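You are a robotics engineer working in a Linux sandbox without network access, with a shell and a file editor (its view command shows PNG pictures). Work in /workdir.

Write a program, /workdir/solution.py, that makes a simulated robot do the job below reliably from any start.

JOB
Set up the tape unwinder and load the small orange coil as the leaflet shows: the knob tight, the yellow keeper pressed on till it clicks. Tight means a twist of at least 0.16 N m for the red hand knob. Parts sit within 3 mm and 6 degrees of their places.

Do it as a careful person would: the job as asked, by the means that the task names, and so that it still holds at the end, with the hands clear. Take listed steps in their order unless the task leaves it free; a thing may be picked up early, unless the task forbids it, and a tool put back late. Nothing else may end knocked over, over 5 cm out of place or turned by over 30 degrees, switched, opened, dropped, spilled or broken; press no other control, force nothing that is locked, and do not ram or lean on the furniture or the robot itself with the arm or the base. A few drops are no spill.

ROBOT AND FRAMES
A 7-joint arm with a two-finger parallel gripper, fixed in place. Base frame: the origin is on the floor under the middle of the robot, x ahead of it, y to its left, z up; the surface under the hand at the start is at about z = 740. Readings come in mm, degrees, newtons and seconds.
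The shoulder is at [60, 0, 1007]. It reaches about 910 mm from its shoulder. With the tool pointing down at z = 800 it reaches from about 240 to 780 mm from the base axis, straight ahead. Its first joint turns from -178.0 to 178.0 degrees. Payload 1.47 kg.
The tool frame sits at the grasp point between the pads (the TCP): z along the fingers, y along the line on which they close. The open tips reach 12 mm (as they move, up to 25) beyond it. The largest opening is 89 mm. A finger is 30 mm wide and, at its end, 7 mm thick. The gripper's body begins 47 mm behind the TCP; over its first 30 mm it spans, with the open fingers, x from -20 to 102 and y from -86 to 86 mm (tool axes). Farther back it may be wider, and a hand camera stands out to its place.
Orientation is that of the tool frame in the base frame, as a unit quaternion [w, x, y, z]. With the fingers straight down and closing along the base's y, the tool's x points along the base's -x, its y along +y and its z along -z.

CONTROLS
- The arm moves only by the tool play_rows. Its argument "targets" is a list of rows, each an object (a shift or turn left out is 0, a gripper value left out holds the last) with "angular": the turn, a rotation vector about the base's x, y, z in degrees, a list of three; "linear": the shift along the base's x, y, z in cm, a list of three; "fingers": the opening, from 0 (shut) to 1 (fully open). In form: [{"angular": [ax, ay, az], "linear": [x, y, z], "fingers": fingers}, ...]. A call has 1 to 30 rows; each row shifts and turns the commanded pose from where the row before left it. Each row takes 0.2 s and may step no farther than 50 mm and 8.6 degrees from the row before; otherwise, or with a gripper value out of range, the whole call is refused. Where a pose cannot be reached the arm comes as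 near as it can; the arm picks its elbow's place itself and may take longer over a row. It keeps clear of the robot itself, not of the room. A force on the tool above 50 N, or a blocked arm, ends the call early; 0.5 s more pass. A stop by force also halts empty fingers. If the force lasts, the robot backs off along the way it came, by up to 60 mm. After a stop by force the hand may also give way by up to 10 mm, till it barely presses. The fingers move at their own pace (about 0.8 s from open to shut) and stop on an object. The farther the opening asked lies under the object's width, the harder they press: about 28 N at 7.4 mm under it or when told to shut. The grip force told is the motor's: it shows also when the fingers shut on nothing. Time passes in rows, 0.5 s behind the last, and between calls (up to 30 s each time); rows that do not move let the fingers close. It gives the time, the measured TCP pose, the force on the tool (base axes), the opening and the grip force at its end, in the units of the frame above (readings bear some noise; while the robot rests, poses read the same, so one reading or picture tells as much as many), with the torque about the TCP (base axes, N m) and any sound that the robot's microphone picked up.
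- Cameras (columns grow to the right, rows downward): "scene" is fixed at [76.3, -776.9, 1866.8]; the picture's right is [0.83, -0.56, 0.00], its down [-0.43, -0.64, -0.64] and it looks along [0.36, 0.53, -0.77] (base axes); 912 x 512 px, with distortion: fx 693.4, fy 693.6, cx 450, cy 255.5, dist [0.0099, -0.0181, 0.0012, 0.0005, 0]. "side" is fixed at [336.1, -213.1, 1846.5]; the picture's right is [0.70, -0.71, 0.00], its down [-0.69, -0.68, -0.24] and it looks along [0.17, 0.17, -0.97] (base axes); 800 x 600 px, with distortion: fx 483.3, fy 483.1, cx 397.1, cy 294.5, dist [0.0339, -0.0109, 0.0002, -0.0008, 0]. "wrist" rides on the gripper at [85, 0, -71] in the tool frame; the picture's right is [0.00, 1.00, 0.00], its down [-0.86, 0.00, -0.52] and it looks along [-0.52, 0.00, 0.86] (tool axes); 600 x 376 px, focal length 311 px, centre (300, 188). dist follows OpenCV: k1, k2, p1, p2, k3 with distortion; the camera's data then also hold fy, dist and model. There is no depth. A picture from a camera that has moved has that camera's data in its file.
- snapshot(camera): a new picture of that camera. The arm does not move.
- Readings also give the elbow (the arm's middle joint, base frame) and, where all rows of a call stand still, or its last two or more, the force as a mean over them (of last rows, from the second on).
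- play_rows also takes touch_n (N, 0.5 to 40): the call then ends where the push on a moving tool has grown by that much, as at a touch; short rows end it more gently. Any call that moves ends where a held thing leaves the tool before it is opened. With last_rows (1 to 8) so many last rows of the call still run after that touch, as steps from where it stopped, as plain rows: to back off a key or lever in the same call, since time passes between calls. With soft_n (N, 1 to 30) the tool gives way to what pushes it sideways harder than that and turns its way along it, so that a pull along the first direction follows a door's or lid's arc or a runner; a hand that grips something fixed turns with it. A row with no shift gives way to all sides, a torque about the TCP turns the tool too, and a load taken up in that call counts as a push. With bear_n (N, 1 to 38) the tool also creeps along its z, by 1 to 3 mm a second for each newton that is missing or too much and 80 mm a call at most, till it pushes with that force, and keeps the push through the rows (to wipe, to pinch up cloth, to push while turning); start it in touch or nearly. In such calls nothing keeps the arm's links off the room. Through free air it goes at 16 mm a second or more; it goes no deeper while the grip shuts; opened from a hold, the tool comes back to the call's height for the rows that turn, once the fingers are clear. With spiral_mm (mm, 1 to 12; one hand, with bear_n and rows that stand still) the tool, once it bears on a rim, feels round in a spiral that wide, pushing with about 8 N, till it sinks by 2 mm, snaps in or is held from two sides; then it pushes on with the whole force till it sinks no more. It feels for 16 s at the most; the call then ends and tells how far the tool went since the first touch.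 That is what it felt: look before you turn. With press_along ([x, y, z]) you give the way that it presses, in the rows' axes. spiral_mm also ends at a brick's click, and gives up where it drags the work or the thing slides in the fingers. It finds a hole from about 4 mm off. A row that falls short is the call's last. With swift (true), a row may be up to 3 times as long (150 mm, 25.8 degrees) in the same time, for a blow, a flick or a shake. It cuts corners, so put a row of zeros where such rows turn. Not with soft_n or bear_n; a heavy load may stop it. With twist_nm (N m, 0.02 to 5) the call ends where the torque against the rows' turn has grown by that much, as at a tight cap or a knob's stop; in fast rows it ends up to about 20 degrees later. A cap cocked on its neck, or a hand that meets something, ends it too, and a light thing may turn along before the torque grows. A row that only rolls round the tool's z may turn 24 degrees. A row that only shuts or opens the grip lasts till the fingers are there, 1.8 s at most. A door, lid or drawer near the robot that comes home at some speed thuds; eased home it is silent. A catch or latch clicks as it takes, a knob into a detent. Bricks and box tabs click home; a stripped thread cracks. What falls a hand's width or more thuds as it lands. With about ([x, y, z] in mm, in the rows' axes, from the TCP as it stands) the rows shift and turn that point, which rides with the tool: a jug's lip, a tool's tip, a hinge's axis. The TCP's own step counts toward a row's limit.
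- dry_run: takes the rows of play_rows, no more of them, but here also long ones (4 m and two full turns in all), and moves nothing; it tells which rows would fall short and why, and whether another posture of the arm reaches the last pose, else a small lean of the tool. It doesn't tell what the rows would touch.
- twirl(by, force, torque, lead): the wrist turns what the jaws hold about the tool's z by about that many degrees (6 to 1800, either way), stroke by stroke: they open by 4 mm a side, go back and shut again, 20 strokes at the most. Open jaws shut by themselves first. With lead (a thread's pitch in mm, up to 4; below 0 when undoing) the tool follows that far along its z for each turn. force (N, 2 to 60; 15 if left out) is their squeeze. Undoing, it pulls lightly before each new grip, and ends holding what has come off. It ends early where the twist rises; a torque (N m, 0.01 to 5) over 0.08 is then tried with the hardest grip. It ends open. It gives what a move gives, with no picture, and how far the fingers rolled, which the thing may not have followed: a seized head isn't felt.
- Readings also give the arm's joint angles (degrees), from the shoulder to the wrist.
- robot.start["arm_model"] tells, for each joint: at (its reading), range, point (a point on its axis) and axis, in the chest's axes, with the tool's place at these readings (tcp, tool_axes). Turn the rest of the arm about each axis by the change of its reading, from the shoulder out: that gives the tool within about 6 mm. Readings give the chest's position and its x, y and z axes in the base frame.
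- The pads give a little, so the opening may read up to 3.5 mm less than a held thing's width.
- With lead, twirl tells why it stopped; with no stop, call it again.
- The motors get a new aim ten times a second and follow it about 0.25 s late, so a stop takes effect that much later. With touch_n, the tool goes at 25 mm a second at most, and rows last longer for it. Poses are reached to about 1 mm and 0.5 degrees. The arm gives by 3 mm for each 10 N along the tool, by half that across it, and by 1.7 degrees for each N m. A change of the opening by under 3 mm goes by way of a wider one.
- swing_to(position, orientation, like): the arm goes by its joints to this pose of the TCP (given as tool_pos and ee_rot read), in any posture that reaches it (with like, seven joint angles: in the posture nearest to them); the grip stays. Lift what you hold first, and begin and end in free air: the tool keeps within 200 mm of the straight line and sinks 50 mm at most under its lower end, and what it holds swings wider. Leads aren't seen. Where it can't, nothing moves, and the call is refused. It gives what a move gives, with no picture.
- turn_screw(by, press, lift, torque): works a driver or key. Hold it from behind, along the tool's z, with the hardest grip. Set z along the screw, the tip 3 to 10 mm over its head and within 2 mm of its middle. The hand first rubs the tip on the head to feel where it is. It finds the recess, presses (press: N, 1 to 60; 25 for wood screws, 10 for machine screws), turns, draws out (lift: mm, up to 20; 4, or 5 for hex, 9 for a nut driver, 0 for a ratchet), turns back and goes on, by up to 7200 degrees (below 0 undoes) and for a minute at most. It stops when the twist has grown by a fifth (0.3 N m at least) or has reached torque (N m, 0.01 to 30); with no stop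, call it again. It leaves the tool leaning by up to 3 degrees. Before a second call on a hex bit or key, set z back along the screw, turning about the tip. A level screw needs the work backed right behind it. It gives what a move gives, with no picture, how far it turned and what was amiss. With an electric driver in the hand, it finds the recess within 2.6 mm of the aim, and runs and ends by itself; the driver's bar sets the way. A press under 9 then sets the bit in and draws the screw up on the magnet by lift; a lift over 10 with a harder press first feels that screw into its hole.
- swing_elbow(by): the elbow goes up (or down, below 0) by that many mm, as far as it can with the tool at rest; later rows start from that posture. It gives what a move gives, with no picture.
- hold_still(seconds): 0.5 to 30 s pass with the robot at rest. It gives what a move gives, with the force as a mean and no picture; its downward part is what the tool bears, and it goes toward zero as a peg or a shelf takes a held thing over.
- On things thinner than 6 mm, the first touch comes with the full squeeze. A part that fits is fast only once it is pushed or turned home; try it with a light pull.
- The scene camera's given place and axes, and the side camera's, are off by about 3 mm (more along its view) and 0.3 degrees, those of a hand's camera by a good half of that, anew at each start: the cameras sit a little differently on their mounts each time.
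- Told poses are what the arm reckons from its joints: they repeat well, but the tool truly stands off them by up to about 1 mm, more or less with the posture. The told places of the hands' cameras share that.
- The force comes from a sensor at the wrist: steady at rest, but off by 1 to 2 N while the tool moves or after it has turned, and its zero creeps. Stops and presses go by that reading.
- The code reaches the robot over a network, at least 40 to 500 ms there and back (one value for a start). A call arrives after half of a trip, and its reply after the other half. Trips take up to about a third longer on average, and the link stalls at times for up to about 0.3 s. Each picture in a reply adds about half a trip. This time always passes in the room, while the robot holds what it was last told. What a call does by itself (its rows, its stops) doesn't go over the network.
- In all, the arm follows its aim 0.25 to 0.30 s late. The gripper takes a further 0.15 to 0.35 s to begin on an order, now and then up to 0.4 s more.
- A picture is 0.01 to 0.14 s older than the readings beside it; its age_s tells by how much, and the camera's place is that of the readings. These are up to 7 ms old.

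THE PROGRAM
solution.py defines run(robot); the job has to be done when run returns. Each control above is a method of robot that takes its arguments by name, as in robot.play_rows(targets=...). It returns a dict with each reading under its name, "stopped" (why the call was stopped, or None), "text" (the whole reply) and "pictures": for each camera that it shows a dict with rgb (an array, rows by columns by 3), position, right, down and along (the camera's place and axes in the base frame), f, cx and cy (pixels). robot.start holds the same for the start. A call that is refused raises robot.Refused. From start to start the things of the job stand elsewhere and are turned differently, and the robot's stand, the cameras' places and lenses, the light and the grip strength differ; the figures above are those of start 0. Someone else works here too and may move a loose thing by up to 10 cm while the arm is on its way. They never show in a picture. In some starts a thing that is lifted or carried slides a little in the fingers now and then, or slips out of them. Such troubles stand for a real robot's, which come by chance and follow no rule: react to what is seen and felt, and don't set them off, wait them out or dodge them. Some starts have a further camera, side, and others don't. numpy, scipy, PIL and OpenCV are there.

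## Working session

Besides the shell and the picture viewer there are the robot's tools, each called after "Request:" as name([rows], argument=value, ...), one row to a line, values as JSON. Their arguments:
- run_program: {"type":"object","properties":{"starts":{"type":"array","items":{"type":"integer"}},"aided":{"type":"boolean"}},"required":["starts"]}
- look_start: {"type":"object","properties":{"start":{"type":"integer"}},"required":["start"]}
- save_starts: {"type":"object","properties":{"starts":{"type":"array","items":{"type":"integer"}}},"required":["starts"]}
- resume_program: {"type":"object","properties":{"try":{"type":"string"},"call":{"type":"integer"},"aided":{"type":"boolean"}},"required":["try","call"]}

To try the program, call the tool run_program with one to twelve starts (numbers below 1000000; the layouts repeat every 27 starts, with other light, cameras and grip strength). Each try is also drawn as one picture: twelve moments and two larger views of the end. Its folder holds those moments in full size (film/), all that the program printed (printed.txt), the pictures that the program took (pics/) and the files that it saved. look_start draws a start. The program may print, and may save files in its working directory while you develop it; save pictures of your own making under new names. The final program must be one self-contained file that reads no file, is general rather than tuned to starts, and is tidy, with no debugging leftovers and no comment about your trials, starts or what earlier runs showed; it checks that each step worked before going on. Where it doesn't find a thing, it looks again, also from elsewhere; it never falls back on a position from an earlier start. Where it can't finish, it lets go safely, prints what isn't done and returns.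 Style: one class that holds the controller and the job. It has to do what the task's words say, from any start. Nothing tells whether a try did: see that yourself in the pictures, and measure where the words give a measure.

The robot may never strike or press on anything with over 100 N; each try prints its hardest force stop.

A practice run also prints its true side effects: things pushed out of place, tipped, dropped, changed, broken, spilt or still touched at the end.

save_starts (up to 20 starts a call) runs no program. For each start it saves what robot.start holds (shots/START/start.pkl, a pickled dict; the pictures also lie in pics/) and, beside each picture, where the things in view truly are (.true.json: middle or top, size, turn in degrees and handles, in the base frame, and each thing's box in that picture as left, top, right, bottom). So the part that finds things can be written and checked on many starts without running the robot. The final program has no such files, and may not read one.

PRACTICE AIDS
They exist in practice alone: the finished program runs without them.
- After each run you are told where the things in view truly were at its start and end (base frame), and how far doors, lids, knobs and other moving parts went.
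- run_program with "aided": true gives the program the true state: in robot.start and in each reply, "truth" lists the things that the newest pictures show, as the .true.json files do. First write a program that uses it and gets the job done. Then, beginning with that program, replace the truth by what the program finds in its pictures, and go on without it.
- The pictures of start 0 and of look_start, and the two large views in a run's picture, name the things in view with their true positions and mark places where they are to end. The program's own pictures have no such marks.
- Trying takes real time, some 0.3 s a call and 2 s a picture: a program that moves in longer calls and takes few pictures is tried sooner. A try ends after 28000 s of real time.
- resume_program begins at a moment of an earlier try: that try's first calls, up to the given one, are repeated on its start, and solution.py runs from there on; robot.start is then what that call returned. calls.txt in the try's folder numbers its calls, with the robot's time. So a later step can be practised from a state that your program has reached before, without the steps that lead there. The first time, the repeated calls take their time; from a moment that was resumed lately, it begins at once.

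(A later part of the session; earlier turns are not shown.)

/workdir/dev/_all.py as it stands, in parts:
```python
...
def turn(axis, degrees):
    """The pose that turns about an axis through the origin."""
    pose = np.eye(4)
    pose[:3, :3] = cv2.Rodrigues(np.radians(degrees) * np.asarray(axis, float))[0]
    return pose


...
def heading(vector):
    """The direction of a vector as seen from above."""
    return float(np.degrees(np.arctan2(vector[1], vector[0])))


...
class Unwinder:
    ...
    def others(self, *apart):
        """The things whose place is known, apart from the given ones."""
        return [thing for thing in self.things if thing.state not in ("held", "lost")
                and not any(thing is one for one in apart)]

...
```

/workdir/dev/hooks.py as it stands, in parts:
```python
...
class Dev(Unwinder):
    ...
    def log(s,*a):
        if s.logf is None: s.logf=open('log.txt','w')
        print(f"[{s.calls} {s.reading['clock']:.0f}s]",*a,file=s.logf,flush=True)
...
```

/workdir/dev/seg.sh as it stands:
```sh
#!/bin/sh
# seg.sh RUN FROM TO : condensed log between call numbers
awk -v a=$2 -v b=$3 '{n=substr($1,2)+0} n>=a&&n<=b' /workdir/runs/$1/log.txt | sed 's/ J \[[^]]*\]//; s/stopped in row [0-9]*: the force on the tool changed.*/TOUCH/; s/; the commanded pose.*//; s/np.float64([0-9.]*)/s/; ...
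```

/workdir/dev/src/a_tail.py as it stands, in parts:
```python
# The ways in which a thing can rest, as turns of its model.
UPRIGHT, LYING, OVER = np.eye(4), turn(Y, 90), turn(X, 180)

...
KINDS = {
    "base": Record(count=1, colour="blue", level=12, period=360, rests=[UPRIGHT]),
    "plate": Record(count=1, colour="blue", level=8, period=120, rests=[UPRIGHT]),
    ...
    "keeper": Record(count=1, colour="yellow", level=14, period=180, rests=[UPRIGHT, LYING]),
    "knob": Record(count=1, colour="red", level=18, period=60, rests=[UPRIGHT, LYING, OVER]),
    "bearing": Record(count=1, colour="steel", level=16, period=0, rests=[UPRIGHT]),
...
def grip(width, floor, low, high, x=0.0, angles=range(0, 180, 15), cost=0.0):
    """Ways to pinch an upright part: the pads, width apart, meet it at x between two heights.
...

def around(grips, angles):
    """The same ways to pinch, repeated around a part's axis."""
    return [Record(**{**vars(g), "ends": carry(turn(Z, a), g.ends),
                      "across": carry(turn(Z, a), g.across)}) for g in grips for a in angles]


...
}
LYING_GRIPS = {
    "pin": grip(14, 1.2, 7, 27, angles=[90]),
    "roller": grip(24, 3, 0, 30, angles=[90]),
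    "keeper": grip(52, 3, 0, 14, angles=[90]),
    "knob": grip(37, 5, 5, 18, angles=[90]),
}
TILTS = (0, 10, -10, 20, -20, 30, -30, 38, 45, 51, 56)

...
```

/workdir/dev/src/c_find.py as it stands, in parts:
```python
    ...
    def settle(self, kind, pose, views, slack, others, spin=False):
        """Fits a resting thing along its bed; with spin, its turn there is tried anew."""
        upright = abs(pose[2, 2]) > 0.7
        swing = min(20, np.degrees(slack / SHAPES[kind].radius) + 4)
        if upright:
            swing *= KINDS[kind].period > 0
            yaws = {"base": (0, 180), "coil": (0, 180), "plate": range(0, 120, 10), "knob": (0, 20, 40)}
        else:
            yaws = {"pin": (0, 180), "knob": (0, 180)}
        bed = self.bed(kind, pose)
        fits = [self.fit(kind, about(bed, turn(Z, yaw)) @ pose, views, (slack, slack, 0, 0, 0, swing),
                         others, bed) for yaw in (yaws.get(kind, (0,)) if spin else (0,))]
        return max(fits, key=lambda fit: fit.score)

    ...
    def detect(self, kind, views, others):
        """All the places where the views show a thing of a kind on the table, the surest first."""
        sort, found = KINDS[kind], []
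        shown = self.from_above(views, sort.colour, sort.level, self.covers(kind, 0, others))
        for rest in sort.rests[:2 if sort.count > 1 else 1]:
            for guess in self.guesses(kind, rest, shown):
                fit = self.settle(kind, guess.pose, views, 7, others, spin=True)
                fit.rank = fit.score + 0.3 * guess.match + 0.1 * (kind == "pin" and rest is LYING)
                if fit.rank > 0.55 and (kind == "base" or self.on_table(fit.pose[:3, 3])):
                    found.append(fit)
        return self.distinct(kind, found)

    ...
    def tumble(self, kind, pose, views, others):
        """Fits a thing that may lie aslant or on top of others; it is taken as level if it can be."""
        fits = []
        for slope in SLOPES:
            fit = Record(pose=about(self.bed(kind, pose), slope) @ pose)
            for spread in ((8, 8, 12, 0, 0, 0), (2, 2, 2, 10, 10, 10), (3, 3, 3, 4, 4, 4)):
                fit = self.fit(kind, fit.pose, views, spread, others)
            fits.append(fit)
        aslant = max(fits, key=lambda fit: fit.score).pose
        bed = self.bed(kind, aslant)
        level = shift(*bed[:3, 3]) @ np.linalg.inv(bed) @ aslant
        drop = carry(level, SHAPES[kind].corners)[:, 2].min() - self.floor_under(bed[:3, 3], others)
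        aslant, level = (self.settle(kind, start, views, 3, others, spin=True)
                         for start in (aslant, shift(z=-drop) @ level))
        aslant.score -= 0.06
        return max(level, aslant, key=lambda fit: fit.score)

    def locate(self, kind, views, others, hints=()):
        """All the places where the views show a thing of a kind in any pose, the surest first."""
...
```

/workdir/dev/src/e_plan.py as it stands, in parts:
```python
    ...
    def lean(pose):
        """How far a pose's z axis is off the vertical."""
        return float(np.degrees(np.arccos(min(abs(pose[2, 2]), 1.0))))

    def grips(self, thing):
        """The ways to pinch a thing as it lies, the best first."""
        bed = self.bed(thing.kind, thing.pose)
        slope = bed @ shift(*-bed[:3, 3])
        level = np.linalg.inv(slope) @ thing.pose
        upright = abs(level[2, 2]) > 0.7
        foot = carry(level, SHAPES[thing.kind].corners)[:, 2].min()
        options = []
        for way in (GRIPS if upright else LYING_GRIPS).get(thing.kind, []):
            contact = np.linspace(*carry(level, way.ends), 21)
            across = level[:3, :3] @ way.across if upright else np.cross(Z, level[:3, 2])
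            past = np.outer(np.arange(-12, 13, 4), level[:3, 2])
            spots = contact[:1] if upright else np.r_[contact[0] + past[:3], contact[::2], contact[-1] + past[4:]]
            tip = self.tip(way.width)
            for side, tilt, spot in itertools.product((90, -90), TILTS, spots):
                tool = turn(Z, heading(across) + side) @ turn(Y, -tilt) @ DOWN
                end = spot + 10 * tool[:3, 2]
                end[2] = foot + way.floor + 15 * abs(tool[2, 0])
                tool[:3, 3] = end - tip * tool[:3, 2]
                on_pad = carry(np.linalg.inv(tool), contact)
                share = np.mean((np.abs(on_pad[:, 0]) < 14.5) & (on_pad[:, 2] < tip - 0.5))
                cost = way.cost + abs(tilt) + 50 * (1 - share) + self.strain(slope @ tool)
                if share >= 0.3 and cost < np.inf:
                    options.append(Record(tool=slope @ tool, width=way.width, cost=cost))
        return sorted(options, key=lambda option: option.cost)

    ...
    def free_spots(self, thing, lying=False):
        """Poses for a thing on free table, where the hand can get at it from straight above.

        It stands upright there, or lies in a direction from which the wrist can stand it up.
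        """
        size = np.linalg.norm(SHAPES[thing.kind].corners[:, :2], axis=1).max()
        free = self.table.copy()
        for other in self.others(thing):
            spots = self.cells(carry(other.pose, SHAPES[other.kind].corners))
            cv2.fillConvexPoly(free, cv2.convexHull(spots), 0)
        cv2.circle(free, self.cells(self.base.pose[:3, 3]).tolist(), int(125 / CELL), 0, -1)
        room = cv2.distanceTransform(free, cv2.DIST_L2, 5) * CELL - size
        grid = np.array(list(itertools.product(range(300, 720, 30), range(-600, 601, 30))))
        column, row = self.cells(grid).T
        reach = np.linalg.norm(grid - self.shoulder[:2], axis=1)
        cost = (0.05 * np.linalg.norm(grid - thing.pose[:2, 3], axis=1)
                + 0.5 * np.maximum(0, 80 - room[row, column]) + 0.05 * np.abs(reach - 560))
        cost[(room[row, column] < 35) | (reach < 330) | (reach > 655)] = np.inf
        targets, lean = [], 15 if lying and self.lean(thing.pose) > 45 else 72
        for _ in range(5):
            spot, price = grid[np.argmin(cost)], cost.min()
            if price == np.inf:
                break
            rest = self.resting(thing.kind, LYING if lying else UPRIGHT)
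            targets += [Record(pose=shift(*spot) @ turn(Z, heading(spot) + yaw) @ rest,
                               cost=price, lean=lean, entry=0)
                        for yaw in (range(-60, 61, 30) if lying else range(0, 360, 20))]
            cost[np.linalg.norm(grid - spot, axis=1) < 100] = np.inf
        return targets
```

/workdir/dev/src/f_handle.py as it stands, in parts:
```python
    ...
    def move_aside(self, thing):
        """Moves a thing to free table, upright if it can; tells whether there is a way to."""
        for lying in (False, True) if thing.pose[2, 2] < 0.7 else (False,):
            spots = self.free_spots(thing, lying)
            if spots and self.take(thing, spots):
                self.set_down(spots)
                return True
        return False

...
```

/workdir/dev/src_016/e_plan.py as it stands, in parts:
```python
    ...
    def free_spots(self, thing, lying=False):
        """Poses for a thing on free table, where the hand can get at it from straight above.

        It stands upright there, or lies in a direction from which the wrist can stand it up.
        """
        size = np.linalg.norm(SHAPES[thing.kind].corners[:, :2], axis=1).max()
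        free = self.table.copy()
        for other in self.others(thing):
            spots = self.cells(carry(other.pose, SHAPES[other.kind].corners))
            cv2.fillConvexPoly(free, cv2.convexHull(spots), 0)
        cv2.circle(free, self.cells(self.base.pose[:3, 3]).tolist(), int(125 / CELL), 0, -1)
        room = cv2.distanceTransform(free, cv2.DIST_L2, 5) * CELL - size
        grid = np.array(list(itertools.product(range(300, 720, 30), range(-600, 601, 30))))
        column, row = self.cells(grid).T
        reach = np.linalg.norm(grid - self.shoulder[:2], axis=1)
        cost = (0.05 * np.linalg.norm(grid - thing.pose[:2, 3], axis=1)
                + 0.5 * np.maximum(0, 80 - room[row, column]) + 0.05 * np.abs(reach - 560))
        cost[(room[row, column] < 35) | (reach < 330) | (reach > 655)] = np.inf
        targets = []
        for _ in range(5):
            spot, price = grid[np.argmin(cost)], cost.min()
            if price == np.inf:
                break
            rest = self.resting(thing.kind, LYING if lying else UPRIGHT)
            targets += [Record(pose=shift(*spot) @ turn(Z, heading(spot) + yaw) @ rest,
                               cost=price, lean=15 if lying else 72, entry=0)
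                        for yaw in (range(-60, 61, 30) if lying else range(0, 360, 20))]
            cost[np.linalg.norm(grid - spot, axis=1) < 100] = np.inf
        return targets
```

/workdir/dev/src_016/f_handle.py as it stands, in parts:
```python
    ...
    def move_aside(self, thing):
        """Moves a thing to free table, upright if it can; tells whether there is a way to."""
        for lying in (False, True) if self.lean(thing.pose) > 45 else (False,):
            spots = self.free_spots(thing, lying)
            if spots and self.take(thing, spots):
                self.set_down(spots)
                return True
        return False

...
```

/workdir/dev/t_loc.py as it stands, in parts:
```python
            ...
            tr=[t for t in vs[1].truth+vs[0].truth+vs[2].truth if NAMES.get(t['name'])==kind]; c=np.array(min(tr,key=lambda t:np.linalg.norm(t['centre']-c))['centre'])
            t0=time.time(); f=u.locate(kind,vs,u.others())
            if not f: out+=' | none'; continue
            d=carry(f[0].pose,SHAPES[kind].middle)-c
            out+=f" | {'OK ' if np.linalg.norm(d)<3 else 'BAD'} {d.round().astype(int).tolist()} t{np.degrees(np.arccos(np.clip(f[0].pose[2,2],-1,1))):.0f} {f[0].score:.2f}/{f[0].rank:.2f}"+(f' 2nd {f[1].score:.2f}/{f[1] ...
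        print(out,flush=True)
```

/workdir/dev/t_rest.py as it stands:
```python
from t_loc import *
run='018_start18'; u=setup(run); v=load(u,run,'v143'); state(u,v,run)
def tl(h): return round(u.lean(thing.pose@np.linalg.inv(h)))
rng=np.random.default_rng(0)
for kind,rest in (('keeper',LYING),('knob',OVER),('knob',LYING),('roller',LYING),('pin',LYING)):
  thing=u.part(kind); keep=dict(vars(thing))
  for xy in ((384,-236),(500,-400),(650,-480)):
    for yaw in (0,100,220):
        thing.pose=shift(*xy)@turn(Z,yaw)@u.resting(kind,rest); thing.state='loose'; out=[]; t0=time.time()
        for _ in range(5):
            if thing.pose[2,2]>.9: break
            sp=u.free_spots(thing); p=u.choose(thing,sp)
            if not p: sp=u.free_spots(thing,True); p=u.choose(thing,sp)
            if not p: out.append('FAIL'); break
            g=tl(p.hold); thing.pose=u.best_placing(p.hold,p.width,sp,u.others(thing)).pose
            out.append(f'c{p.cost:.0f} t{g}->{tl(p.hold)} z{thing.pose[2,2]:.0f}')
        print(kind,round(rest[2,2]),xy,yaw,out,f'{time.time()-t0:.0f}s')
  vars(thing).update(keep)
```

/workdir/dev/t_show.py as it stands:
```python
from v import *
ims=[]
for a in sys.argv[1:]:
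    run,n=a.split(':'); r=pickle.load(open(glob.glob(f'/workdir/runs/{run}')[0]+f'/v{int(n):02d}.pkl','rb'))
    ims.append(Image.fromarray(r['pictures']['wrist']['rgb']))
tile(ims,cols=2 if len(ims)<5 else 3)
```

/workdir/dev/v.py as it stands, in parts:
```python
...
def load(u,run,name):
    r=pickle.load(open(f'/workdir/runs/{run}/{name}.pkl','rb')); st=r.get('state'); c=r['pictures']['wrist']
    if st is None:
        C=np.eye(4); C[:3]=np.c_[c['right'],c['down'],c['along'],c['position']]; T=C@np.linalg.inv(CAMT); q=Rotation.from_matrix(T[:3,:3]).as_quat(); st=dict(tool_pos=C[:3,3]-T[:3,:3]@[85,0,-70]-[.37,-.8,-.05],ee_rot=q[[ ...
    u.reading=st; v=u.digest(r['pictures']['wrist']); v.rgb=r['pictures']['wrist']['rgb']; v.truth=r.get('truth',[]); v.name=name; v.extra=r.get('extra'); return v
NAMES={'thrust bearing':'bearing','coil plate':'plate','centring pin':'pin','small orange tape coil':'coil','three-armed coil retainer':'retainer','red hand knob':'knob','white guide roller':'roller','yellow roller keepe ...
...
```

```bash
cd /workdir; python3 - <<'EOF'
def sub(fn,a,b):
    s=open(fn).read(); assert s.count(a)==1,(fn,a,s.count(a)); open(fn,'w').write(s.replace(a,b))
def between(fn,a,b,new):
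    s=open(fn).read(); i=s.index(a); j=s.index(b,i) if b else len(s); open(fn,'w').write(s[:i]+new+s[j:])
F='dev/src/a_tail.py'
sub(F,'''def around(grips''','''def endwise(length, floor, radius):
    """The way to pinch a lying part by its two ends."""
    ends = np.array([(0, -radius, length / 2), (0, radius, length / 2)])
    return [Record(width=length, floor=floor, ends=ends, across=Z, cost=60)]


def around(grips''')
between(F,'LYING_GRIPS = {','TILTS','''LYING_GRIPS = {
    "pin": grip(14, 1.2, 7, 27, angles=[90]) + endwise(33.5, 1.2, 3),
    "roller": grip(24, 3, 0, 30, angles=[90]) + endwise(30, 3, 12),
    "keeper": grip(52, 3, 0, 14, angles=[90]) + endwise(14, 3, 12),
    "knob": grip(34, 5, 5, 18, angles=[90]),
}
''')
F='dev/src/e_plan.py'
between(F,'            across = level','            tip = ','''            across, along = level[:3, :3] @ way.across, contact[-1] - contact[0]
            length = np.linalg.norm(along)
            spots = contact[0] + np.outer([0] if upright else np.arange(-12, length + 13, 2.5), along / length)
''')
sub(F,'''        cost = (0.05 * np.linalg.norm(grid - thing.pose[:2, 3], axis=1)
                + 0.5 * np.maximum(0, 80 - room[row, column]) + 0.05 * np.abs(reach - 560))''','''        cost = (0.05 * np.linalg.norm(grid - thing.pose[:2, 3], axis=1)
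                + 0.5 * np.maximum(0, 80 - room[row, column])
                + (0.2 * np.abs(reach - 400) if lying else 0.05 * np.abs(reach - 560)))''')
sub(F,'''        targets, lean = [], 15 if lying and self.lean(thing.pose) > 45 else 72
''','''        targets = []
''')
sub(F,'''                               cost=price, lean=lean, entry=0)
                        for yaw in (range(-60, 61, 30) if lying else range(0, 360, 20))]''','''                               cost=price + 0.3 * abs(yaw) * lying, lean=72, entry=0)
                        for yaw in (range(-60, 61, 30) if lying else range(0, 360, 20))]''')
F='dev/src/c_find.py'
sub(F,'''        bed = self.bed(kind, aslant)
''','''        if abs(aslant[2, 2]) <= 0.7:
            aslant = aslant @ turn(Z, heading(aslant[2]) - 180)
        bed = self.bed(kind, aslant)
''')
EOF
cd dev; sed -i "s/^def tl(h)/u.things=[t for t in u.things if t.kind!='strip']\ndef tl(h)/; s/((384,-236),(500,-400),(650,-480))/((384,-236),(560,-440),(680,-520))/; s/(0,100,220)/(0,60,140,220)/; s/,('knob',LYING)//" t_rest.py; timeout 570 python3 t_rest.py | sed "s/'//g"
```

```text
keeper 0 (384, -236) 0 [c82 t20->70 z1] 2s
keeper 0 (384, -236) 60 [c87 t20->70 z1] 2s
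keeper 0 (384, -236) 140 [c36 t0->0 z0, c84 t20->70 z1] 6s
keeper 0 (384, -236) 220 [c88 t20->70 z1] 2s
keeper 0 (560, -440) 0 [c18 t0->0 z0, c80 t20->70 z1] 4s
keeper 0 (560, -440) 60 [c79 t20->70 z1] 2s
keeper 0 (560, -440) 140 [c48 t0->0 z0, c83 t20->70 z1] 4s
keeper 0 (560, -440) 220 [c78 t20->70 z1] 1s
keeper 0 (680, -520) 0 [c83 t45->45 z0, c76 t20->70 z1] 2s
keeper 0 (680, -520) 60 [c140 t30->30 z0, c80 t20->70 z1] 2s
keeper 0 (680, -520) 140 [c146 t20->20 z0, c81 t20->70 z1] 6s
keeper 0 (680, -520) 220 [c144 t30->30 z0, c80 t20->70 z1] 2s
knob -1 (384, -236) 0 [FAIL] 1s
knob -1 (384, -236) 60 [FAIL] 1s
knob -1 (384, -236) 140 [FAIL] 1s
knob -1 (384, -236) 220 [FAIL] 1s
knob -1 (560, -440) 0 [c127 t56->34 z0, c55 t20->70 z1] 2s
knob -1 (560, -440) 60 [FAIL] 1s
knob -1 (560, -440) 140 [FAIL] 1s
knob -1 (560, -440) 220 [FAIL] 1s
knob -1 (680, -520) 0 [c133 t56->34 z0, c55 t20->70 z1] 2s
knob -1 (680, -520) 60 [FAIL] 0s
knob -1 (680, -520) 140 [FAIL] 0s
knob -1 (680, -520) 220 [FAIL] 0s
roller 0 (384, -236) 0 [c99 t20->70 z1] 2s
roller 0 (384, -236) 60 [c65 t20->70 z1] 1s
roller 0 (384, -236) 140 [c41 t0->0 z0, c62 t20->70 z1] 5s
roller 0 (384, -236) 220 [c67 t20->70 z1] 1s
roller 0 (560, -440) 0 [c23 t0->0 z0, c59 t20->70 z1] 3s
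roller 0 (560, -440) 60 [c59 t20->70 z1] 1s
roller 0 (560, -440) 140 [c88 t56->34 z1] 1s
roller 0 (560, -440) 220 [c57 t20->70 z1] 1s
roller 0 (680, -520) 0 [c100 t38->38 z0, c55 t20->70 z1] 2s
roller 0 (680, -520) 60 [c135 t30->30 z0, c59 t20->70 z1] 2s
roller 0 (680, -520) 140 [c96 t56->34 z1] 1s
roller 0 (680, -520) 220 [c139 t30->30 z0, c59 t20->70 z1] 2s
pin 0 (384, -236) 0 [c77 t20->70 z1] 2s
pin 0 (384, -236) 60 [c82 t20->70 z1] 1s
pin 0 (384, -236) 140 [c37 t0->0 z0, c79 t20->70 z1] 4s
pin 0 (384, -236) 220 [c83 t20->70 z1] 1s
pin 0 (560, -440) 0 [c18 t0->0 z0, c73 t20->70 z1] 3s
pin 0 (560, -440) 60 [c75 t20->70 z1] 1s
pin 0 (560, -440) 140 [c91 t56->34 z1] 1s
pin 0 (560, -440) 220 [c71 t20->70 z1] 1s
pin 0 (680, -520) 0 [c101 t45->45 z0, c69 t20->70 z1] 2s
pin 0 (680, -520) 60 [c124 t30->30 z0, c73 t20->70 z1] 2s
pin 0 (680, -520) 140 [c98 t56->34 z1] 0s
pin 0 (680, -520) 220 [c127 t30->30 z0, c73 t20->70 z1] 2s
```

```bash
cd /workdir; python3 - <<'EOF'
def sub(fn,a,b):
    s=open(fn).read(); assert s.count(a)==1,(fn,a,s.count(a)); open(fn,'w').write(s.replace(a,b))
F='dev/src/a_tail.py'
sub(F,'rests=[UPRIGHT, LYING, OVER]','rests=[UPRIGHT]')
sub(F,'UPRIGHT, LYING, OVER = np.eye(4), turn(Y, 90), turn(X, 180)','UPRIGHT, LYING = np.eye(4), turn(Y, 90)')
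sub(F,'    "knob": grip(34, 5, 5, 18, angles=[90]),\n','')
F='dev/src/c_find.py'
sub(F,'sort.rests[:2 if sort.count > 1 else 1]','sort.rests')
sub(F,'{"pin": (0, 180), "knob": (0, 180)}','{"pin": (0, 180)}')
sub('dev/src/f_handle.py','if thing.pose[2, 2] < 0.7 else (False,):','if self.lean(thing.pose) > 45 else (False,):')
s=open('dev/t_loc.py').read()
s=s.replace("f=u.locate(kind,vs,u.others())","f=u.locate(kind,vs,u.others(),f[:1] if k else [])").replace("{f[0].score:.2f}/","").replace("{f[1].score:.2f}/","").replace("<3 else","<4.5 else")
open('dev/t_loc.py','w').write(s)
EOF
sh dev/build.sh dev/x_slip.py
cd dev; export OMP_NUM_THREADS=1 OPENBLAS_NUM_THREADS=1; (python3 t_loc.py '017_start1[578]' pin roller bearing keeper plate coil > /tmp/a.txt 2>&1 & python3 t_loc.py '017_start[12][903]' pin roller keeper coil > /tmp/b.txt 2>&1; wait); cat /tmp/a.txt /tmp/b.txt | sed 's/, /,/g; s/  */ /g'
```

```text
1538 solution.py
15 roller v53 z755 t180: | OK [0,3,0] t0 1.02 2nd 0.55 5s | OK [0,2,0] t0 1.06 2nd 0.20 6s
15 roller v61 z751 t90: | OK [2,2,1] t90 0.67 2nd 0.07 4s | OK [1,1,0] t89 0.79 2nd 0.35 5s
15 keeper v69 z747 t180: | OK [0,2,0] t0 1.04 2nd 0.33 7s | OK [0,2,0] t0 1.03 2nd 0.42 8s
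17 bearing v13 z748 t0: | OK [0,0,0] t0 1.03 2nd 0.19 2s | OK [0,1,0] t0 0.99 2nd 0.35 2s
17 pin v21 z747 t90: | OK [2,-2,0] t90 0.56 2nd 0.15 5s | OK [0,0,0] t90 0.71 2nd 0.34 6s
17 pin v29 z759 t90: | OK [-1,0,0] t90 0.53 2nd 0.24 5s | OK [0,0,0] t90 0.57 2nd 0.26 5s
17 pin v37 z747 t90: | BAD [1,-12,9] t22 0.65 2nd 0.27 5s | OK [0,0,0] t90 0.64 2nd 0.36 6s
17 roller v53 z769 t0: | OK [0,0,0] t0 0.91 2nd 0.28 5s | OK [0,0,0] t0 0.97 2nd 0.36 5s
17 roller v61 z751 t90: | BAD [376,16,1] t90 0.18 2nd 0.07 4s | OK [0,0,1] t90 0.81 2nd 0.17 5s
17 keeper v70 z747 t0: | OK [0,0,0] t0 0.50 2nd 0.38 7s | OK [0,0,0] t0 0.53 2nd 0.26 8s
17 coil v78 z751 t0: | OK [0,0,0] t0 0.98 1s | OK [0,0,0] t0 0.98 2s
17 plate v86 z766 t5: | OK [0,0,0] t5 0.80 1s | OK [0,0,0] t5 0.84 2nd -0.00 3s
18 roller v41 z751 t90: | OK [0,1,1] t90 0.90 2nd 0.20 5s | OK [0,1,1] t90 0.95 2nd 0.24 5s
18 keeper v49 z747 t0: | OK [-1,1,0] t0 1.02 2nd 0.47 8s | OK [-1,1,0] t0 1.03 2nd 0.24 8s
18 coil v57 z757 t4: | OK [0,1,1] t4 0.63 1s | OK [0,1,0] t5 0.63 2s
19 pin v28 z747 t90: | OK [2,3,0] t90 0.77 2nd 0.17 5s | OK [3,2,-2] t91 0.77 2nd 0.02 5s
19 pin v36 z747 t90: | BAD [6,0,0] t90 0.58 2nd 0.44 5s | OK [3,2,0] t90 0.66 2nd 0.46 6s
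19 pin v44 z747 t90: | OK [2,3,0] t90 0.71 2nd 0.45 5s | OK [3,2,0] t90 0.75 2nd 0.47 6s
19 roller v69 z755 t0: | OK [1,3,0] t0 0.90 2nd 0.13 4s | OK [2,2,0] t0 1.03 2nd 0.21 5s
19 roller v77 z791 t0: | OK [1,3,0] t0 0.82 2nd 0.21 4s | OK [2,3,0] t0 0.84 2nd 0.22 5s
19 keeper v85 z751 t90: | OK [2,3,0] t90 0.89 2nd 0.52 7s | OK [3,2,-1] t90 0.92 2nd 0.35 8s
19 coil v93 z751 t0: | OK [2,1,0] t0 0.95 1s | OK [2,1,0] t0 0.97 2s
20 pin v21 z783 t90: | OK [0,0,0] t90 0.65 2nd 0.23 5s | OK [0,0,0] t90 0.71 2nd 0.22 5s
20 pin v29 z783 t90: | OK [0,0,0] t90 0.63 2nd 0.38 5s | OK [0,0,0] t90 0.67 2nd 0.41 6s
20 pin v37 z747 t90: | OK [0,0,0] t90 0.75 2nd 0.34 5s | OK [0,0,0] t90 0.78 2nd 0.21 5s
20 roller v61 z755 t0: | OK [-1,0,0] t0 1.03 2nd 0.03 4s | OK [0,0,0] t0 1.06 2nd 0.41 5s
20 roller v69 z751 t90: | OK [0,-1,1] t90 0.92 2nd 0.17 5s | OK [-2,0,0] t81 0.82 2nd 0.20 5s
20 keeper v77 z747 t180: | OK [0,0,0] t0 1.07 2nd 0.30 8s | OK [0,0,0] t0 1.15 7s
20 coil v85 z760 t6: | OK [0,-1,-1] t6 0.93 1s | OK [0,-1,-1] t6 0.90 2s
23 roller v57 z751 t90: | OK [0,-1,1] t90 1.02 2nd 0.29 5s | OK [0,-1,1] t90 1.03 2nd 0.36 5s
23 roller v65 z767 t0: | OK [0,0,0] t0 1.02 2nd 0.24 5s | OK [0,0,0] t0 1.06 2nd 0.22 5s
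23 keeper v73 z759 t0: | OK [0,-1,0] t0 0.98 2nd 0.39 7s | OK [0,0,0] t0 1.05 2nd 0.22 7s
```

Request:
run_program(starts=[20,18,19,24,25,26], aided=true)

```text
start 20: the program ran to its end; ended at 758 s after 398 calls; force stops 0; side effects: none; picture: runs/019_start20/film.png
truly, at the start (base frame, mm): thrust bearing middle [453.0, -31.0, 748.0], turned -180.0 degrees; coil plate middle [685.0, 71.0, 758.0], turned -79.0 degrees; centring pin middle [370.0, -118.0, 757.0], turned -52.0 degrees; centring pin middle [443.0, -284.0, 757.0], turned -69.0 degrees; centring pin middle [343.0, -395.0, 757.0], turned 23.0 degrees; small orange tape coil middle [726.0, -463.0, 751.0], turned -112.0 degrees; three-armed coil retainer middle [571.0, 334.0, 749.0], turned -119.0 degrees; white guide roller middle [561.0, -412.0, 755.0], turned 160.0 degrees; white guide roller middle [504.0, -522.0, 755.0], turned 113.0 degrees; red hand knob middle [420.0, -153.0, 749.0], turned -69.0 degrees; yellow roller keeper middle [761.0, -115.0, 747.0], turned 9.0 degrees
truly, at the end (base frame, mm): thrust bearing middle [560.0, -60.0, 760.0], turned 163.0 degrees; coil plate middle [560.0, -60.0, 786.0], turned -91.0 degrees; centring pin middle [538.0, -19.0, 785.0], turned -53.0 degrees; centring pin middle [536.0, -100.0, 785.0], turned -25.0 degrees; centring pin middle [607.0, -61.0, 785.0], turned 167.0 degrees; small orange tape coil middle [560.0, -60.0, 787.0], turned -92.0 degrees; three-armed coil retainer middle [551.0, -74.0, 813.0], turned 149.0 degrees; white guide roller middle [548.0, -210.0, 787.0], turned -156.0 degrees; white guide roller middle [572.0, -210.0, 787.0], turned 143.0 degrees; red hand knob middle [560.0, -60.0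, 832.0], turned -51.0 degrees; yellow roller keeper middle [560.0, -210.0, 810.0], turned 90.0 degrees; leaflet middle [923.0, -119.0, 873.0], turned -90.0 degrees
Could not place the pin: the pin slipped out of the fingers.
Could not place the roller: the roller slipped out of the fingers.
The job is done.
clock 758.5 pictures 80

start 18: the program ran to its end; ended at 904 s after 490 calls; force stops 0; side effects: none; picture: runs/019_start18/film.png
truly, at the start (base frame, mm): thrust bearing middle [677.0, -48.0, 748.0], turned 79.0 degrees; coil plate middle [626.0, 120.0, 758.0], turned -109.0 degrees; centring pin middle [420.0, 55.0, 757.0], turned 98.0 degrees; centring pin middle [469.0, -190.0, 757.0], turned 31.0 degrees; centring pin middle [338.0, -393.0, 757.0], turned 24.0 degrees; small orange tape coil middle [674.0, -367.0, 751.0], turned 69.0 degrees; three-armed coil retainer middle [833.0, 392.0, 749.0], turned -80.0 degrees; white guide roller middle [435.0, -457.0, 755.0], turned -118.0 degrees; white guide roller middle [681.0, -514.0, 755.0], turned 160.0 degrees; red hand knob middle [687.0, -140.0, 749.0], turned -83.0 degrees; yellow roller keeper middle [381.0, -127.0, 747.0], turned 60.0 degrees
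truly, at the end (base frame, mm): thrust bearing middle [560.0, -60.0, 760.0], turned 73.0 degrees; coil plate middle [560.0, -60.0, 786.0], turned -91.0 degrees; centring pin middle [537.0, -19.0, 785.0], turned 52.0 degrees; centring pin middle [535.0, -100.0, 785.0], turned -36.0 degrees; centring pin middle [607.0, -61.0, 785.0], turned 84.0 degrees; small orange tape coil middle [560.0, -60.0, 787.0], turned 27.0 degrees; three-armed coil retainer middle [577.0, -60.0, 813.0], turned -92.0 degrees; white guide roller middle [573.0, -209.0, 787.0], turned -125.0 degrees; white guide roller middle [547.0, -209.0, 787.0], turned -152.0 degrees; red hand knob middle [560.0, -60.0, 832.0], turned -50.0 degrees; yellow roller keeper middle [560.0, -210.0, 810.0], turned -89.0 degrees; leaflet middle [910.0, -34.0, 873.0], turned -87.0 degrees
Could not place the bearing: the bearing slipped out of the fingers.
Could not place the pin: the pin slipped out of the fingers.
Could not place the knob: the knob slipped out of the fingers.
Could not place the keeper: the keeper slipped out of the fingers.
The job is done.
clock 904.1 pictures 101

start 19: the program ran to its end; ended at 2136 s after 895 calls; force stops 0; side effects: none; picture: runs/019_start19/film.png
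truly, at the start (base frame, mm): thrust bearing middle [737.0, -63.0, 748.0], turned -72.0 degrees; coil plate middle [678.0, 180.0, 758.0], turned 62.0 degrees; centring pin middle [387.0, -187.0, 757.0], turned -62.0 degrees; centring pin middle [369.0, -123.0, 757.0], turned -84.0 degrees; centring pin middle [608.0, -407.0, 757.0], turned 13.0 degrees; small orange tape coil middle [790.0, -356.0, 751.0], turned 147.0 degrees; three-armed coil retainer middle [665.0, 458.0, 749.0], turned -151.0 degrees; white guide roller middle [454.0, 54.0, 755.0], turned -42.0 degrees; white guide roller middle [751.0, -146.0, 755.0], turned -148.0 degrees; red hand knob middle [427.0, 159.0, 749.0], turned 117.0 degrees; yellow roller keeper middle [423.0, -135.0, 747.0], turned 111.0 degrees
truly, at the end (base frame, mm): thrust bearing middle [560.0, 40.0, 760.0], turned -78.0 degrees; coil plate middle [560.0, 40.0, 786.0], turned 30.0 degrees; centring pin middle [379.0, -111.0, 747.0], turned 20.0 degrees; centring pin middle [369.0, -123.0, 757.0], turned -84.0 degrees; centring pin middle [538.0, 4.0, 783.0], turned -30.0 degrees; small orange tape coil middle [790.0, -356.0, 751.0], turned 147.0 degrees; three-armed coil retainer middle [665.0, 458.0, 749.0], turned -151.0 degrees; white guide roller middle [508.0, 297.0, 755.0], turned -32.0 degrees; white guide roller middle [751.0, -146.0, 755.0], turned -148.0 degrees; red hand knob middle [427.0, 159.0, 749.0], turned 117.0 degrees; yellow roller keeper middle [423.0, -135.0, 747.0], turned 111.0 degrees; leaflet middle [929.0, 0.0, 873.0], turned -90.0 degrees
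Could not place the plate: the plate slipped out of the fingers.
Could not place the pin: the pin slipped out of the fingers.
Could not place the pin: the pin slipped out of the fingers.
Could not place the pin: the pin is not where it was.
Could not place the pin: the pin is not where it was.
Could not place the pin: the pin is not where it was.
Could not place the pin: the pin is not where it was.
Could not place the pin: the pin is not where it was.
Could not place the pin: the pin is not where it was.
Could not place the pin: the fingers did not get hold of the pin.
Could not place the pin: the pin is not where it was.
Could not place the pin: the pin is not where it was.
Could not place the pin: the pin is not where it was.
Could not place the pin: the pin is not where it was.
Not done: place the pin, place the pin, place the pin, line up the plate, place the coil, line up the coil, place the retainer, line up the retainer, place the knob, tighten the knob, place the roller, place the roller, place the keeper.
clock 2135.7 pictures 261

start 24: the program ran to its end; ended at 904 s after 474 calls; force stops 0; side effects: none; picture: runs/019_start24/film.png
truly, at the start (base frame, mm): thrust bearing middle [381.0, -417.0, 748.0], turned 26.0 degrees; coil plate middle [559.0, 132.0, 758.0], turned 6.0 degrees; centring pin middle [646.0, -40.0, 757.0], turned 8.0 degrees; centring pin middle [439.0, -254.0, 757.0], turned -123.0 degrees; centring pin middle [641.0, -505.0, 757.0], turned -9.0 degrees; small orange tape coil middle [635.0, -384.0, 751.0], turned -89.0 degrees; three-armed coil retainer middle [517.0, 413.0, 749.0], turned 65.0 degrees; white guide roller middle [652.0, -99.0, 755.0], turned -63.0 degrees; white guide roller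 middle [708.0, -241.0, 755.0], turned -45.0 degrees; red hand knob middle [345.0, -24.0, 749.0], turned -50.0 degrees; yellow roller keeper middle [507.0, -540.0, 747.0], turned 82.0 degrees
truly, at the end (base frame, mm): thrust bearing middle [560.0, -60.0, 760.0], turned 73.0 degrees; coil plate middle [560.0, -60.0, 786.0], turned 30.0 degrees; centring pin middle [536.0, -101.0, 785.0], turned -128.0 degrees; centring pin middle [607.0, -60.0, 785.0], turned -100.0 degrees; centring pin middle [536.0, -19.0, 785.0], turned 35.0 degrees; small orange tape coil middle [559.0, -60.0, 787.0], turned -151.0 degrees; three-armed coil retainer middle [551.0, -45.0, 813.0], turned 30.0 degrees; white guide roller middle [547.0, -210.0, 787.0], turned -49.0 degrees; white guide roller middle [573.0, -210.0, 787.0], turned -44.0 degrees; red hand knob middle [560.0, -60.0, 832.0], turned -53.0 degrees; yellow roller keeper middle [560.0, -210.0, 810.0], turned 90.0 degrees; leaflet middle [865.0, -17.0, 873.0], turned -92.0 degrees
Could not place the plate: the pin slipped out of the fingers.
Could not place the pin: the pin slipped out of the fingers.
Could not place the keeper: the keeper slipped out of the fingers.
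The job is done.
clock 903.8 pictures 96

start 25: the program ran to its end; ended at 2839 s after 1384 calls; force stops 0; side effects: none; picture: runs/019_start25/film.png
truly, at the start (base frame, mm): thrust bearing middle [412.0, -69.0, 748.0], turned -56.0 degrees; coil plate middle [579.0, 230.0, 758.0], turned 92.0 degrees; centring pin middle [670.0, 23.0, 757.0], turned 128.0 degrees; centring pin middle [448.0, -146.0, 757.0], turned 148.0 degrees; centring pin middle [602.0, -410.0, 757.0], turned 15.0 degrees; small orange tape coil middle [695.0, -290.0, 751.0], turned -90.0 degrees; three-armed coil retainer middle [567.0, 503.0, 749.0], turned -149.0 degrees; white guide roller middle [573.0, -237.0, 755.0], turned 38.0 degrees; white guide roller middle [700.0, -46.0, 755.0], turned 150.0 degrees; red hand knob middle [372.0, 169.0, 749.0], turned -76.0 degrees; yellow roller keeper middle [332.0, -268.0, 747.0], turned 81.0 degrees
truly, at the end (base frame, mm): thrust bearing middle [560.0, 40.0, 760.0], turned -44.0 degrees; coil plate middle [560.0, 40.0, 786.0], turned 32.0 degrees; centring pin middle [606.0, 42.0, 785.0], turned 127.0 degrees; centring pin middle [538.0, -2.0, 785.0], turned 103.0 degrees; centring pin middle [536.0, 80.0, 785.0], turned 45.0 degrees; small orange tape coil middle [560.0, 40.0, 787.0], turned -89.0 degrees; three-armed coil retainer middle [552.0, 25.0, 813.0], turned 154.0 degrees; white guide roller middle [573.0, -237.0, 755.0], turned 38.0 degrees; white guide roller middle [636.0, -40.0, 751.0], turned 178.0 degrees; red hand knob middle [560.0, 40.0, 832.0], turned -116.0 degrees; yellow roller keeper middle [332.0, -268.0, 747.0], turned 81.0 degrees
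Could not place the plate: the plate slipped out of the fingers.
Could not place the plate: the plate slipped out of the fingers.
Could not place the pin: the pin slipped out of the fingers.
Could not place the pin: the pin cannot be brought to its place.
Could not place the pin: the pin slipped out of the fingers.
Could not place the pin: the pin cannot be brought to its place.
Could not place the pin: the pin slipped out of the fingers.
Could not place the coil: the coil slipped out of the fingers.
Could not place the roller: the roller is not where it was.
Could not place the roller: the roller is not to be found.
Could not place the roller: the roller is not to be found.
Could not place the roller: the roller is not to be found.
Could not place the roller: the roller is not to be found.
Could not place the roller: the roller is not to be found.
Could not place the roller: the roller is not to be found.
Could not place the roller: the roller is not to be found.
Could not place the roller: the roller is not to be found.
Could not place the roller: the roller is not to be found.
Could not place the roller: the roller is not to be found.
Could not place the roller: the roller is not to be found.
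Could not place the roller: the roller is not to be found.
Not done: place the roller, place the roller, place the keeper.
clock 2838.9 pictures 372

start 26: the program ran to its end; ended at 1262 s after 607 calls; force stops 0; side effects: none; picture: runs/019_start26/film.png
truly, at the start (base frame, mm): thrust bearing middle [737.0, 21.0, 748.0], turned -100.0 degrees; coil plate middle [564.0, 316.0, 758.0], turned 15.0 degrees; centring pin middle [754.0, -148.0, 757.0], turned 88.0 degrees; centring pin middle [332.0, -103.0, 757.0], turned -67.0 degrees; centring pin middle [452.0, -64.0, 757.0], turned -128.0 degrees; small orange tape coil middle [624.0, -258.0, 751.0], turned 2.0 degrees; three-armed coil retainer middle [631.0, 548.0, 749.0], turned 3.0 degrees; white guide roller middle [681.0, -63.0, 755.0], turned -107.0 degrees; white guide roller middle [650.0, -454.0, 755.0], turned 149.0 degrees; red hand knob middle [419.0, 44.0, 749.0], turned -61.0 degrees; yellow roller keeper middle [488.0, -193.0, 747.0], turned -128.0 degrees
truly, at the end (base frame, mm): thrust bearing middle [560.0, 40.0, 760.0], turned -105.0 degrees; coil plate middle [560.0, 40.0, 786.0], turned 30.0 degrees; centring pin middle [536.0, 80.0, 785.0], turned 133.0 degrees; centring pin middle [537.0, -1.0, 785.0], turned -36.0 degrees; centring pin middle [607.0, 40.0, 785.0], turned -113.0 degrees; small orange tape coil middle [559.0, 40.0, 787.0], turned 33.0 degrees; three-armed coil retainer middle [576.0, 40.0, 813.0], turned -89.0 degrees; white guide roller middle [547.0, -110.0, 787.0], turned -124.0 degrees; white guide roller middle [363.0, -265.0, 751.0], turned 112.0 degrees; red hand knob middle [560.0, 40.0, 832.0], turned -51.0 degrees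; yellow roller keeper middle [488.0, -193.0, 747.0], turned -128.0 degrees
Could not place the bearing: the bearing slipped out of the fingers.
Could not place the coil: the fingers did not get hold of the coil.
Could not place the roller: the roller slipped out of the fingers.
Not done: place the roller, place the keeper.
clock 1261.4 pictures 123
```

```bash
cd /workdir; cat > dev/key.sh <<'EOF'
#!/bin/sh
# key.sh RUN FROMCALL N : key events
awk -v a=$2 '{n=substr($1,2)+0} n>=a' /workdir/runs/$1/log.txt | grep "DROP\|TROUBLE\|LOCATE\|TAKE\|took\|put at\|SQUARE" | sed 's/; ([^;]*;[^;]* est-true/ est-true/; s/ [0-9]*s\]/]/; s/\.[0-9],/,/g; s/  */ /g' | awk '/TAKE/{t=$0;next} /took False/{next} /took True/{print t;next} /TROUBLE/{if(t)print t; t=""} {print}' | uniq | cut -c1-150 | head -$3
EOF
sh dev/key.sh 019_start26 370 26; echo; sh dev/key.sh 019_start19 130 26
```

```text
[374] TAKE roller (346,-275,752.0) y23 t90.0 aside
[386] put at (348,-274,752.0) y3 t90.0 305
[396] TAKE roller (347,-274,752.0) y-155 t90.0 aside
[407] put at (348,-273,752.0) y-157 t90.0 305
[417] TAKE roller (347,-273,752.0) y-157 t90.0 aside
[428] put at (348,-272,752.0) y-156 t90.0 305
[438] TAKE roller (348,-271,752.0) y-156 t90.0 aside
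[449] put at (348,-271,752.0) y-156 t90.0 305
[459] TAKE roller (347,-270,752.0) y-156 t90.0 aside
[470] put at (349,-270,752.0) y-157 t90.0 305
[480] TAKE roller (348,-270,752.0) y-157 t90.0 aside
[491] put at (349,-269,752.0) y-157 t90.0 305
[501] TAKE roller (349,-269,752.0) y-157 t90.0 aside
[512] put at (349,-268,752.0) y-157 t90.0 305
[522] TAKE roller (348,-269,752.0) y-157 t90.0 aside
[533] put at (350,-268,752.0) y-157 t90.0 305
[543] TAKE roller (348,-269,752.0) y-157 t90.0 aside
[554] put at (349,-268,752.0) y-157 t90.0 305
[564] TAKE roller (348,-269,752.0) y-157 t90.0 aside
[575] put at (349,-268,752.0) y-157 t90.0 305
[585] TAKE roller (348,-269,752.0) y-157 t90.0 aside
[596] put at (348,-269,752.0) y-157 t90.0 305

[131] TAKE pin (389,-185,740.0) y0 t0.0 seat
[141] DROP pin row 5 12
[131] TAKE pin (389,-185,740.0) y0 t0.0 seat
[143] TROUBLE the pin slipped out of the fingers
[154] LOCATE pin (390,-121,747.0) y111 t90.0 0.64 est-true [6.3 5.3 0. ] tilt 90
[163] LOCATE pin (387,-124,747.0) y-72 t90.0 0.68 est-true [ 2.1 2.5 -0. ] tilt 90
[163] TAKE pin (609,-405,740.0) y0 t0.0 seat
[173] DROP pin row 16 18
[163] TAKE pin (609,-405,740.0) y0 t0.0 seat
[175] TROUBLE the pin slipped out of the fingers
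[186] LOCATE pin (538,-11,783.0) y81 t90.0 0.57 est-true [4.9 1.2 0. ] tilt 89
[195] LOCATE pin (533,-8,783.0) y-131 t90.0 0.60 est-true [1.5 3.3 0. ] tilt 89
[217] LOCATE pin (535,26,783.0) y-100 t90.0 0.40 est-true [-7.3 6.9 0. ] tilt 89
[239] LOCATE pin (550,17,783.0) y77 t90.0 0.50 est-true [ 5.5 -1.6 0. ] tilt 89
[248] LOCATE pin (533,-8,783.0) y-147 t90.0 0.61 est-true [1.8 3.4 0. ] tilt 89
[248] TAKE pin (533,-8,783.0) y-147 t90.0 aside
[260] TROUBLE the pin is not where it was
[271] LOCATE pin (552,19,783.0) y77 t90.0 0.55 est-true [4.8 1.8 0. ] tilt 89
[280] LOCATE pin (533,-8,783.0) y69 t90.0 0.65; (553,37,830.6) y0 t3.1 0.24 est-true [1.8 3.4 0. ] tilt 89
[280] TAKE pin (533,-8,783.0) y69 t90.0 aside
[287] TROUBLE the pin is not where it was
[298] LOCATE pin (552,19,783.0) y71 t90.0 0.55; (556,-30,838.8) y1 t22.7 0.08 est-true [5. 1.8 0. ] tilt 89
[307] LOCATE pin (533,-8,783.0) y73 t90.0 0.62 est-true [1.6 3.3 0. ] tilt 89
[307] TAKE pin (533,-8,783.0) y73 t90.0 aside
[314] TROUBLE the pin is not where it was
[325] LOCATE pin (552,19,783.0) y-116 t90.0 0.55; (545,-29,840.7) y-0 t18.8 0.04 est-true [4.7 1.6 0. ] tilt 89
```

```bash
cd /workdir/dev; cat > t_track.py <<'EOF'
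from v import *
run,kind,x,y,a,b=sys.argv[1],sys.argv[2],*map(int,sys.argv[3:7]); out=[]
for n in range(a,b):
    r=pickle.load(open(f'/workdir/runs/{run}/v{n:02d}.pkl','rb'))
    for t in r.get('truth',[]):
        if NAMES.get(t['name'])==kind and np.hypot(t['centre'][0]-x,t['centre'][1]-y)<70: out.append(f"{r['state']['clock']:.0f}s:{t['centre'][0]:.0f},{t['centre'][1]:.0f},y{t['yaw']:.0f}")
print(' '.join(out))
EOF
grep "look" ../runs/019_start19/log.txt | awk -F'[][ ]' '$2>175 && $2<180'; python3 t_track.py 019_start19 pin 540 0 36 75; sh key.sh 019_start25 0 100 | grep -B3 -A1 "cannot be"; sh key.sh 019_start25 0 100 | grep -A9 "roller is not where" | head -12;  grep -A12 "roller is not where" ../runs/019_start25/log.txt | grep look | head -3
```

```text
344s:540,3,y-24 348s:540,3,y-24 352s:540,3,y-24 362s:540,3,y-24 366s:540,3,y-24 370s:540,3,y-24 380s:540,3,y-24 386s:540,3,y-24 392s:540,3,y-24 398s:540,3,y-24 405s:540,3,y-24 411s:540,3,y-24 416s:540,3,y-24 430s:540,3,y-24 438s:540,3,y-24 444s:540,3,y-24 450s:540,3,y-24 457s:540,3,y-24 463s:540,3,y-24 470s:540,3,y-24 484s:540,3,y-24 488s:540,3,y-24 492s:540,3,y-24 509s:540,3,y-24 519s:540,3,y-24 537s:540,3,y-24 553s:540,3,y-24 558s:540,3,y-24 562s:540,3,y-24 571s:540,3,y-24 575s:540,3,y-24 579s:540,3,y-24 594s:540,3,y-24 611s:540,3,y-24
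[234] LOCATE pin (532,-7,783.0) y122 t90.0 0.61; (523,28,776.0) y1 t0.0 0.27 est-true [-0.6 0.6 -0. ] tilt 90
[243] LOCATE pin (533,-6,783.0) y-59 t90.0 0.73 est-true [-0.2 0.7 -0. ] tilt 90
[243] TAKE pin (533,-6,783.0) y-59 t90.0 aside
[253] TROUBLE the pin cannot be brought to its place
[268] LOCATE pin (532,-7,783.0) y121 t90.0 0.65; (539,28,776.0) y-1 t0.0 0.24 est-true [-0.3 0.6 -0. ] tilt 90
--
[300] LOCATE pin (529,-5,783.0) y118 t90.0 0.63 est-true [-0.9 -0.2 -0. ] tilt 90
[309] LOCATE pin (530,-4,783.0) y-65 t90.0 0.70; (530,-11,834.2) y-0 t19.0 0.11 est-true [-0.3 -0.1 -0. ] tilt 90
[309] TAKE pin (530,-4,783.0) y-65 t90.0 aside
[319] TROUBLE the pin cannot be brought to its place
[334] LOCATE pin (529,-4,783.0) y-74 t90.0 0.62 est-true [-0.7 0.6 -0. ] tilt 90
[616] TROUBLE the roller is not where it was
[627] LOCATE roller (632,-47,733.5) y-0 t11.9 0.35 est-true [-1. -5.7 -2.8] tilt 90
[648] LOCATE roller (207,-328,752.0) y-180 t90.0 0.20 est-true [-366.2 -76.5 -3. ] tilt 0
[670] LOCATE roller (696,-37,740.0) y-0 t0.0 0.16 est-true [60.4 2.4 4. ] tilt 90
[670] TROUBLE the roller is not to be found
[681] LOCATE roller (632,-47,732.4) y-0 t11.6 0.33 est-true [-1.1 -5.6 -3.9] tilt 90
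[703] LOCATE roller (207,-336,752.0) y145 t90.0 0.25 est-true [-366.2 -84. -3. ] tilt 0
[726] LOCATE roller (197,253,778.9) y-85 t71.5 0.10 est-true [-439.9 307.3 23.1] tilt 90
[726] TROUBLE the roller is not to be found
[737] LOCATE roller (633,-42,742.3) y0 t16.3 0.56 est-true [ 0.5 -6. 5.7] tilt 90
[621 1229s] look 136 (659.4,-176.2,987.3) y-15 t30.4
[624 1233s] look 137 (665.8,-42.8,987.3) y-4 t30.5
[627 1237s] look 138 (675.9,90.8,987.4) y7 t30.5
```

```bash
cd /workdir/dev; sh seg.sh 019_start19 248 260 170 | grep -v hold_still | tail -7; sh seg.sh 019_start25 243 253 150 | grep -v hold_still | tail -12; n=$(grep look ../runs/019_start19/log.txt | awk -F'[][ ]' '$2>255 && $2<=260{print $6}' | tail -1); m=$(grep look ../runs/019_start25/log.txt | awk -F'[][ ]' '$2>243 && $2<=253{print $6}' | tail -1); echo $n $m; python3 t_show.py 019_start19:$n 019_start25:$m 019_start25:137 019_start25:136
```

```text
[256 519s] fit pin (8, 8, 0, 0, 0, 20) (548.6,23.1,783.0) y-74 t90.0 d [ 2.7 -0.1 -0. ] score 0.60 shown 0.42 est-true [0. 5.7 0. ] tilt 89 
[257 533s] 30 (538.2,24.6,906.8) y-75 t13.1 w 21.2 F [-0.7 0.4 -1.8] 
[258 536s] 11 (535.0,1.6,881.0) y-121 t20.0 w 21.2 F [-2.2 0.7 -3.9] 
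[260 537s] look 66 (535.1,1.7,881.1) y-121 t20.0
[260 537s] fit pin (8, 8, 0, 0, 0, 20) (551.0,24.8,783.0) y-96 t90.0 d [ 2.4 1.7 -0. ] score 0.25 shown 1.00 est-true [1.7 7.9 0. ] tilt 89 
[260 537s] fit pin (8, 8, 0, 0, 0, 20) (528.8,-1.7,783.0) y-141 t90.0 d [-2.6 3.9 -0. ] score 0.23 shown 1.00 est-true [-3.5 10.1 0. ] tilt 89 
[260 537s] TROUBLE the pin is not where it was
[246 417s] fit pin (8, 8, 0, 0, 0, 20) (515.9,22.9,783.0) y120 t90.0 d [-0.3 0.9 -0. ] score 0.51 shown 1.00 est-true [-0.6 1.5 -0. ] tilt 90 
[247 419s] 2 (519.5,17.8,848.4) y120 t30.3 w 21.1 F [0. 0.6 0.7] 
[248 421s] 1 {'touch_n': 5} (519.2,17.0,811.9) y121 t29.8 w 21.1 F [-0.1 -0.2 -0.1] 
[249 422s] 1 {'touch_n': 5} (519.2,17.0,806.3) y120 t30.3 w 21.1 F [-0.1 -0.3 -0.1] 
[250 423s] 1 (519.0,16.9,806.1) y120 t30.3 w 13.6 F [-0.2 0.3 -0.1] 
[252 424s] look 57 (519.1,16.9,806.1) y120 t30.3
[252 424s] fit pin (4, 4, 0, 0, 0, s) (532.3,-5.0,783.0) y121 t90.0 d [-0.8 1.5 -0. ] score 0.79 shown 0.53 est-true [-1.3 2.4 -0. ] tilt 90 
[252 424s] fit pin (4, 4, 0, 0, 0, s) (514.2,23.2,783.0) y115 t90.0 d [-2. 0.8 -0. ] score 0.42 shown 0.73 est-true [-0.8 2.8 -0. ] tilt 90 
[253 426s] 4 (518.6,16.6,836.1) y120 t30.3 w 13.6 F [ 0. -0.2 -0.4] 
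[253 426s] took True
[253 426s] PUT pin
[253 426s] TROUBLE the pin cannot be brought to its place
66 57
```

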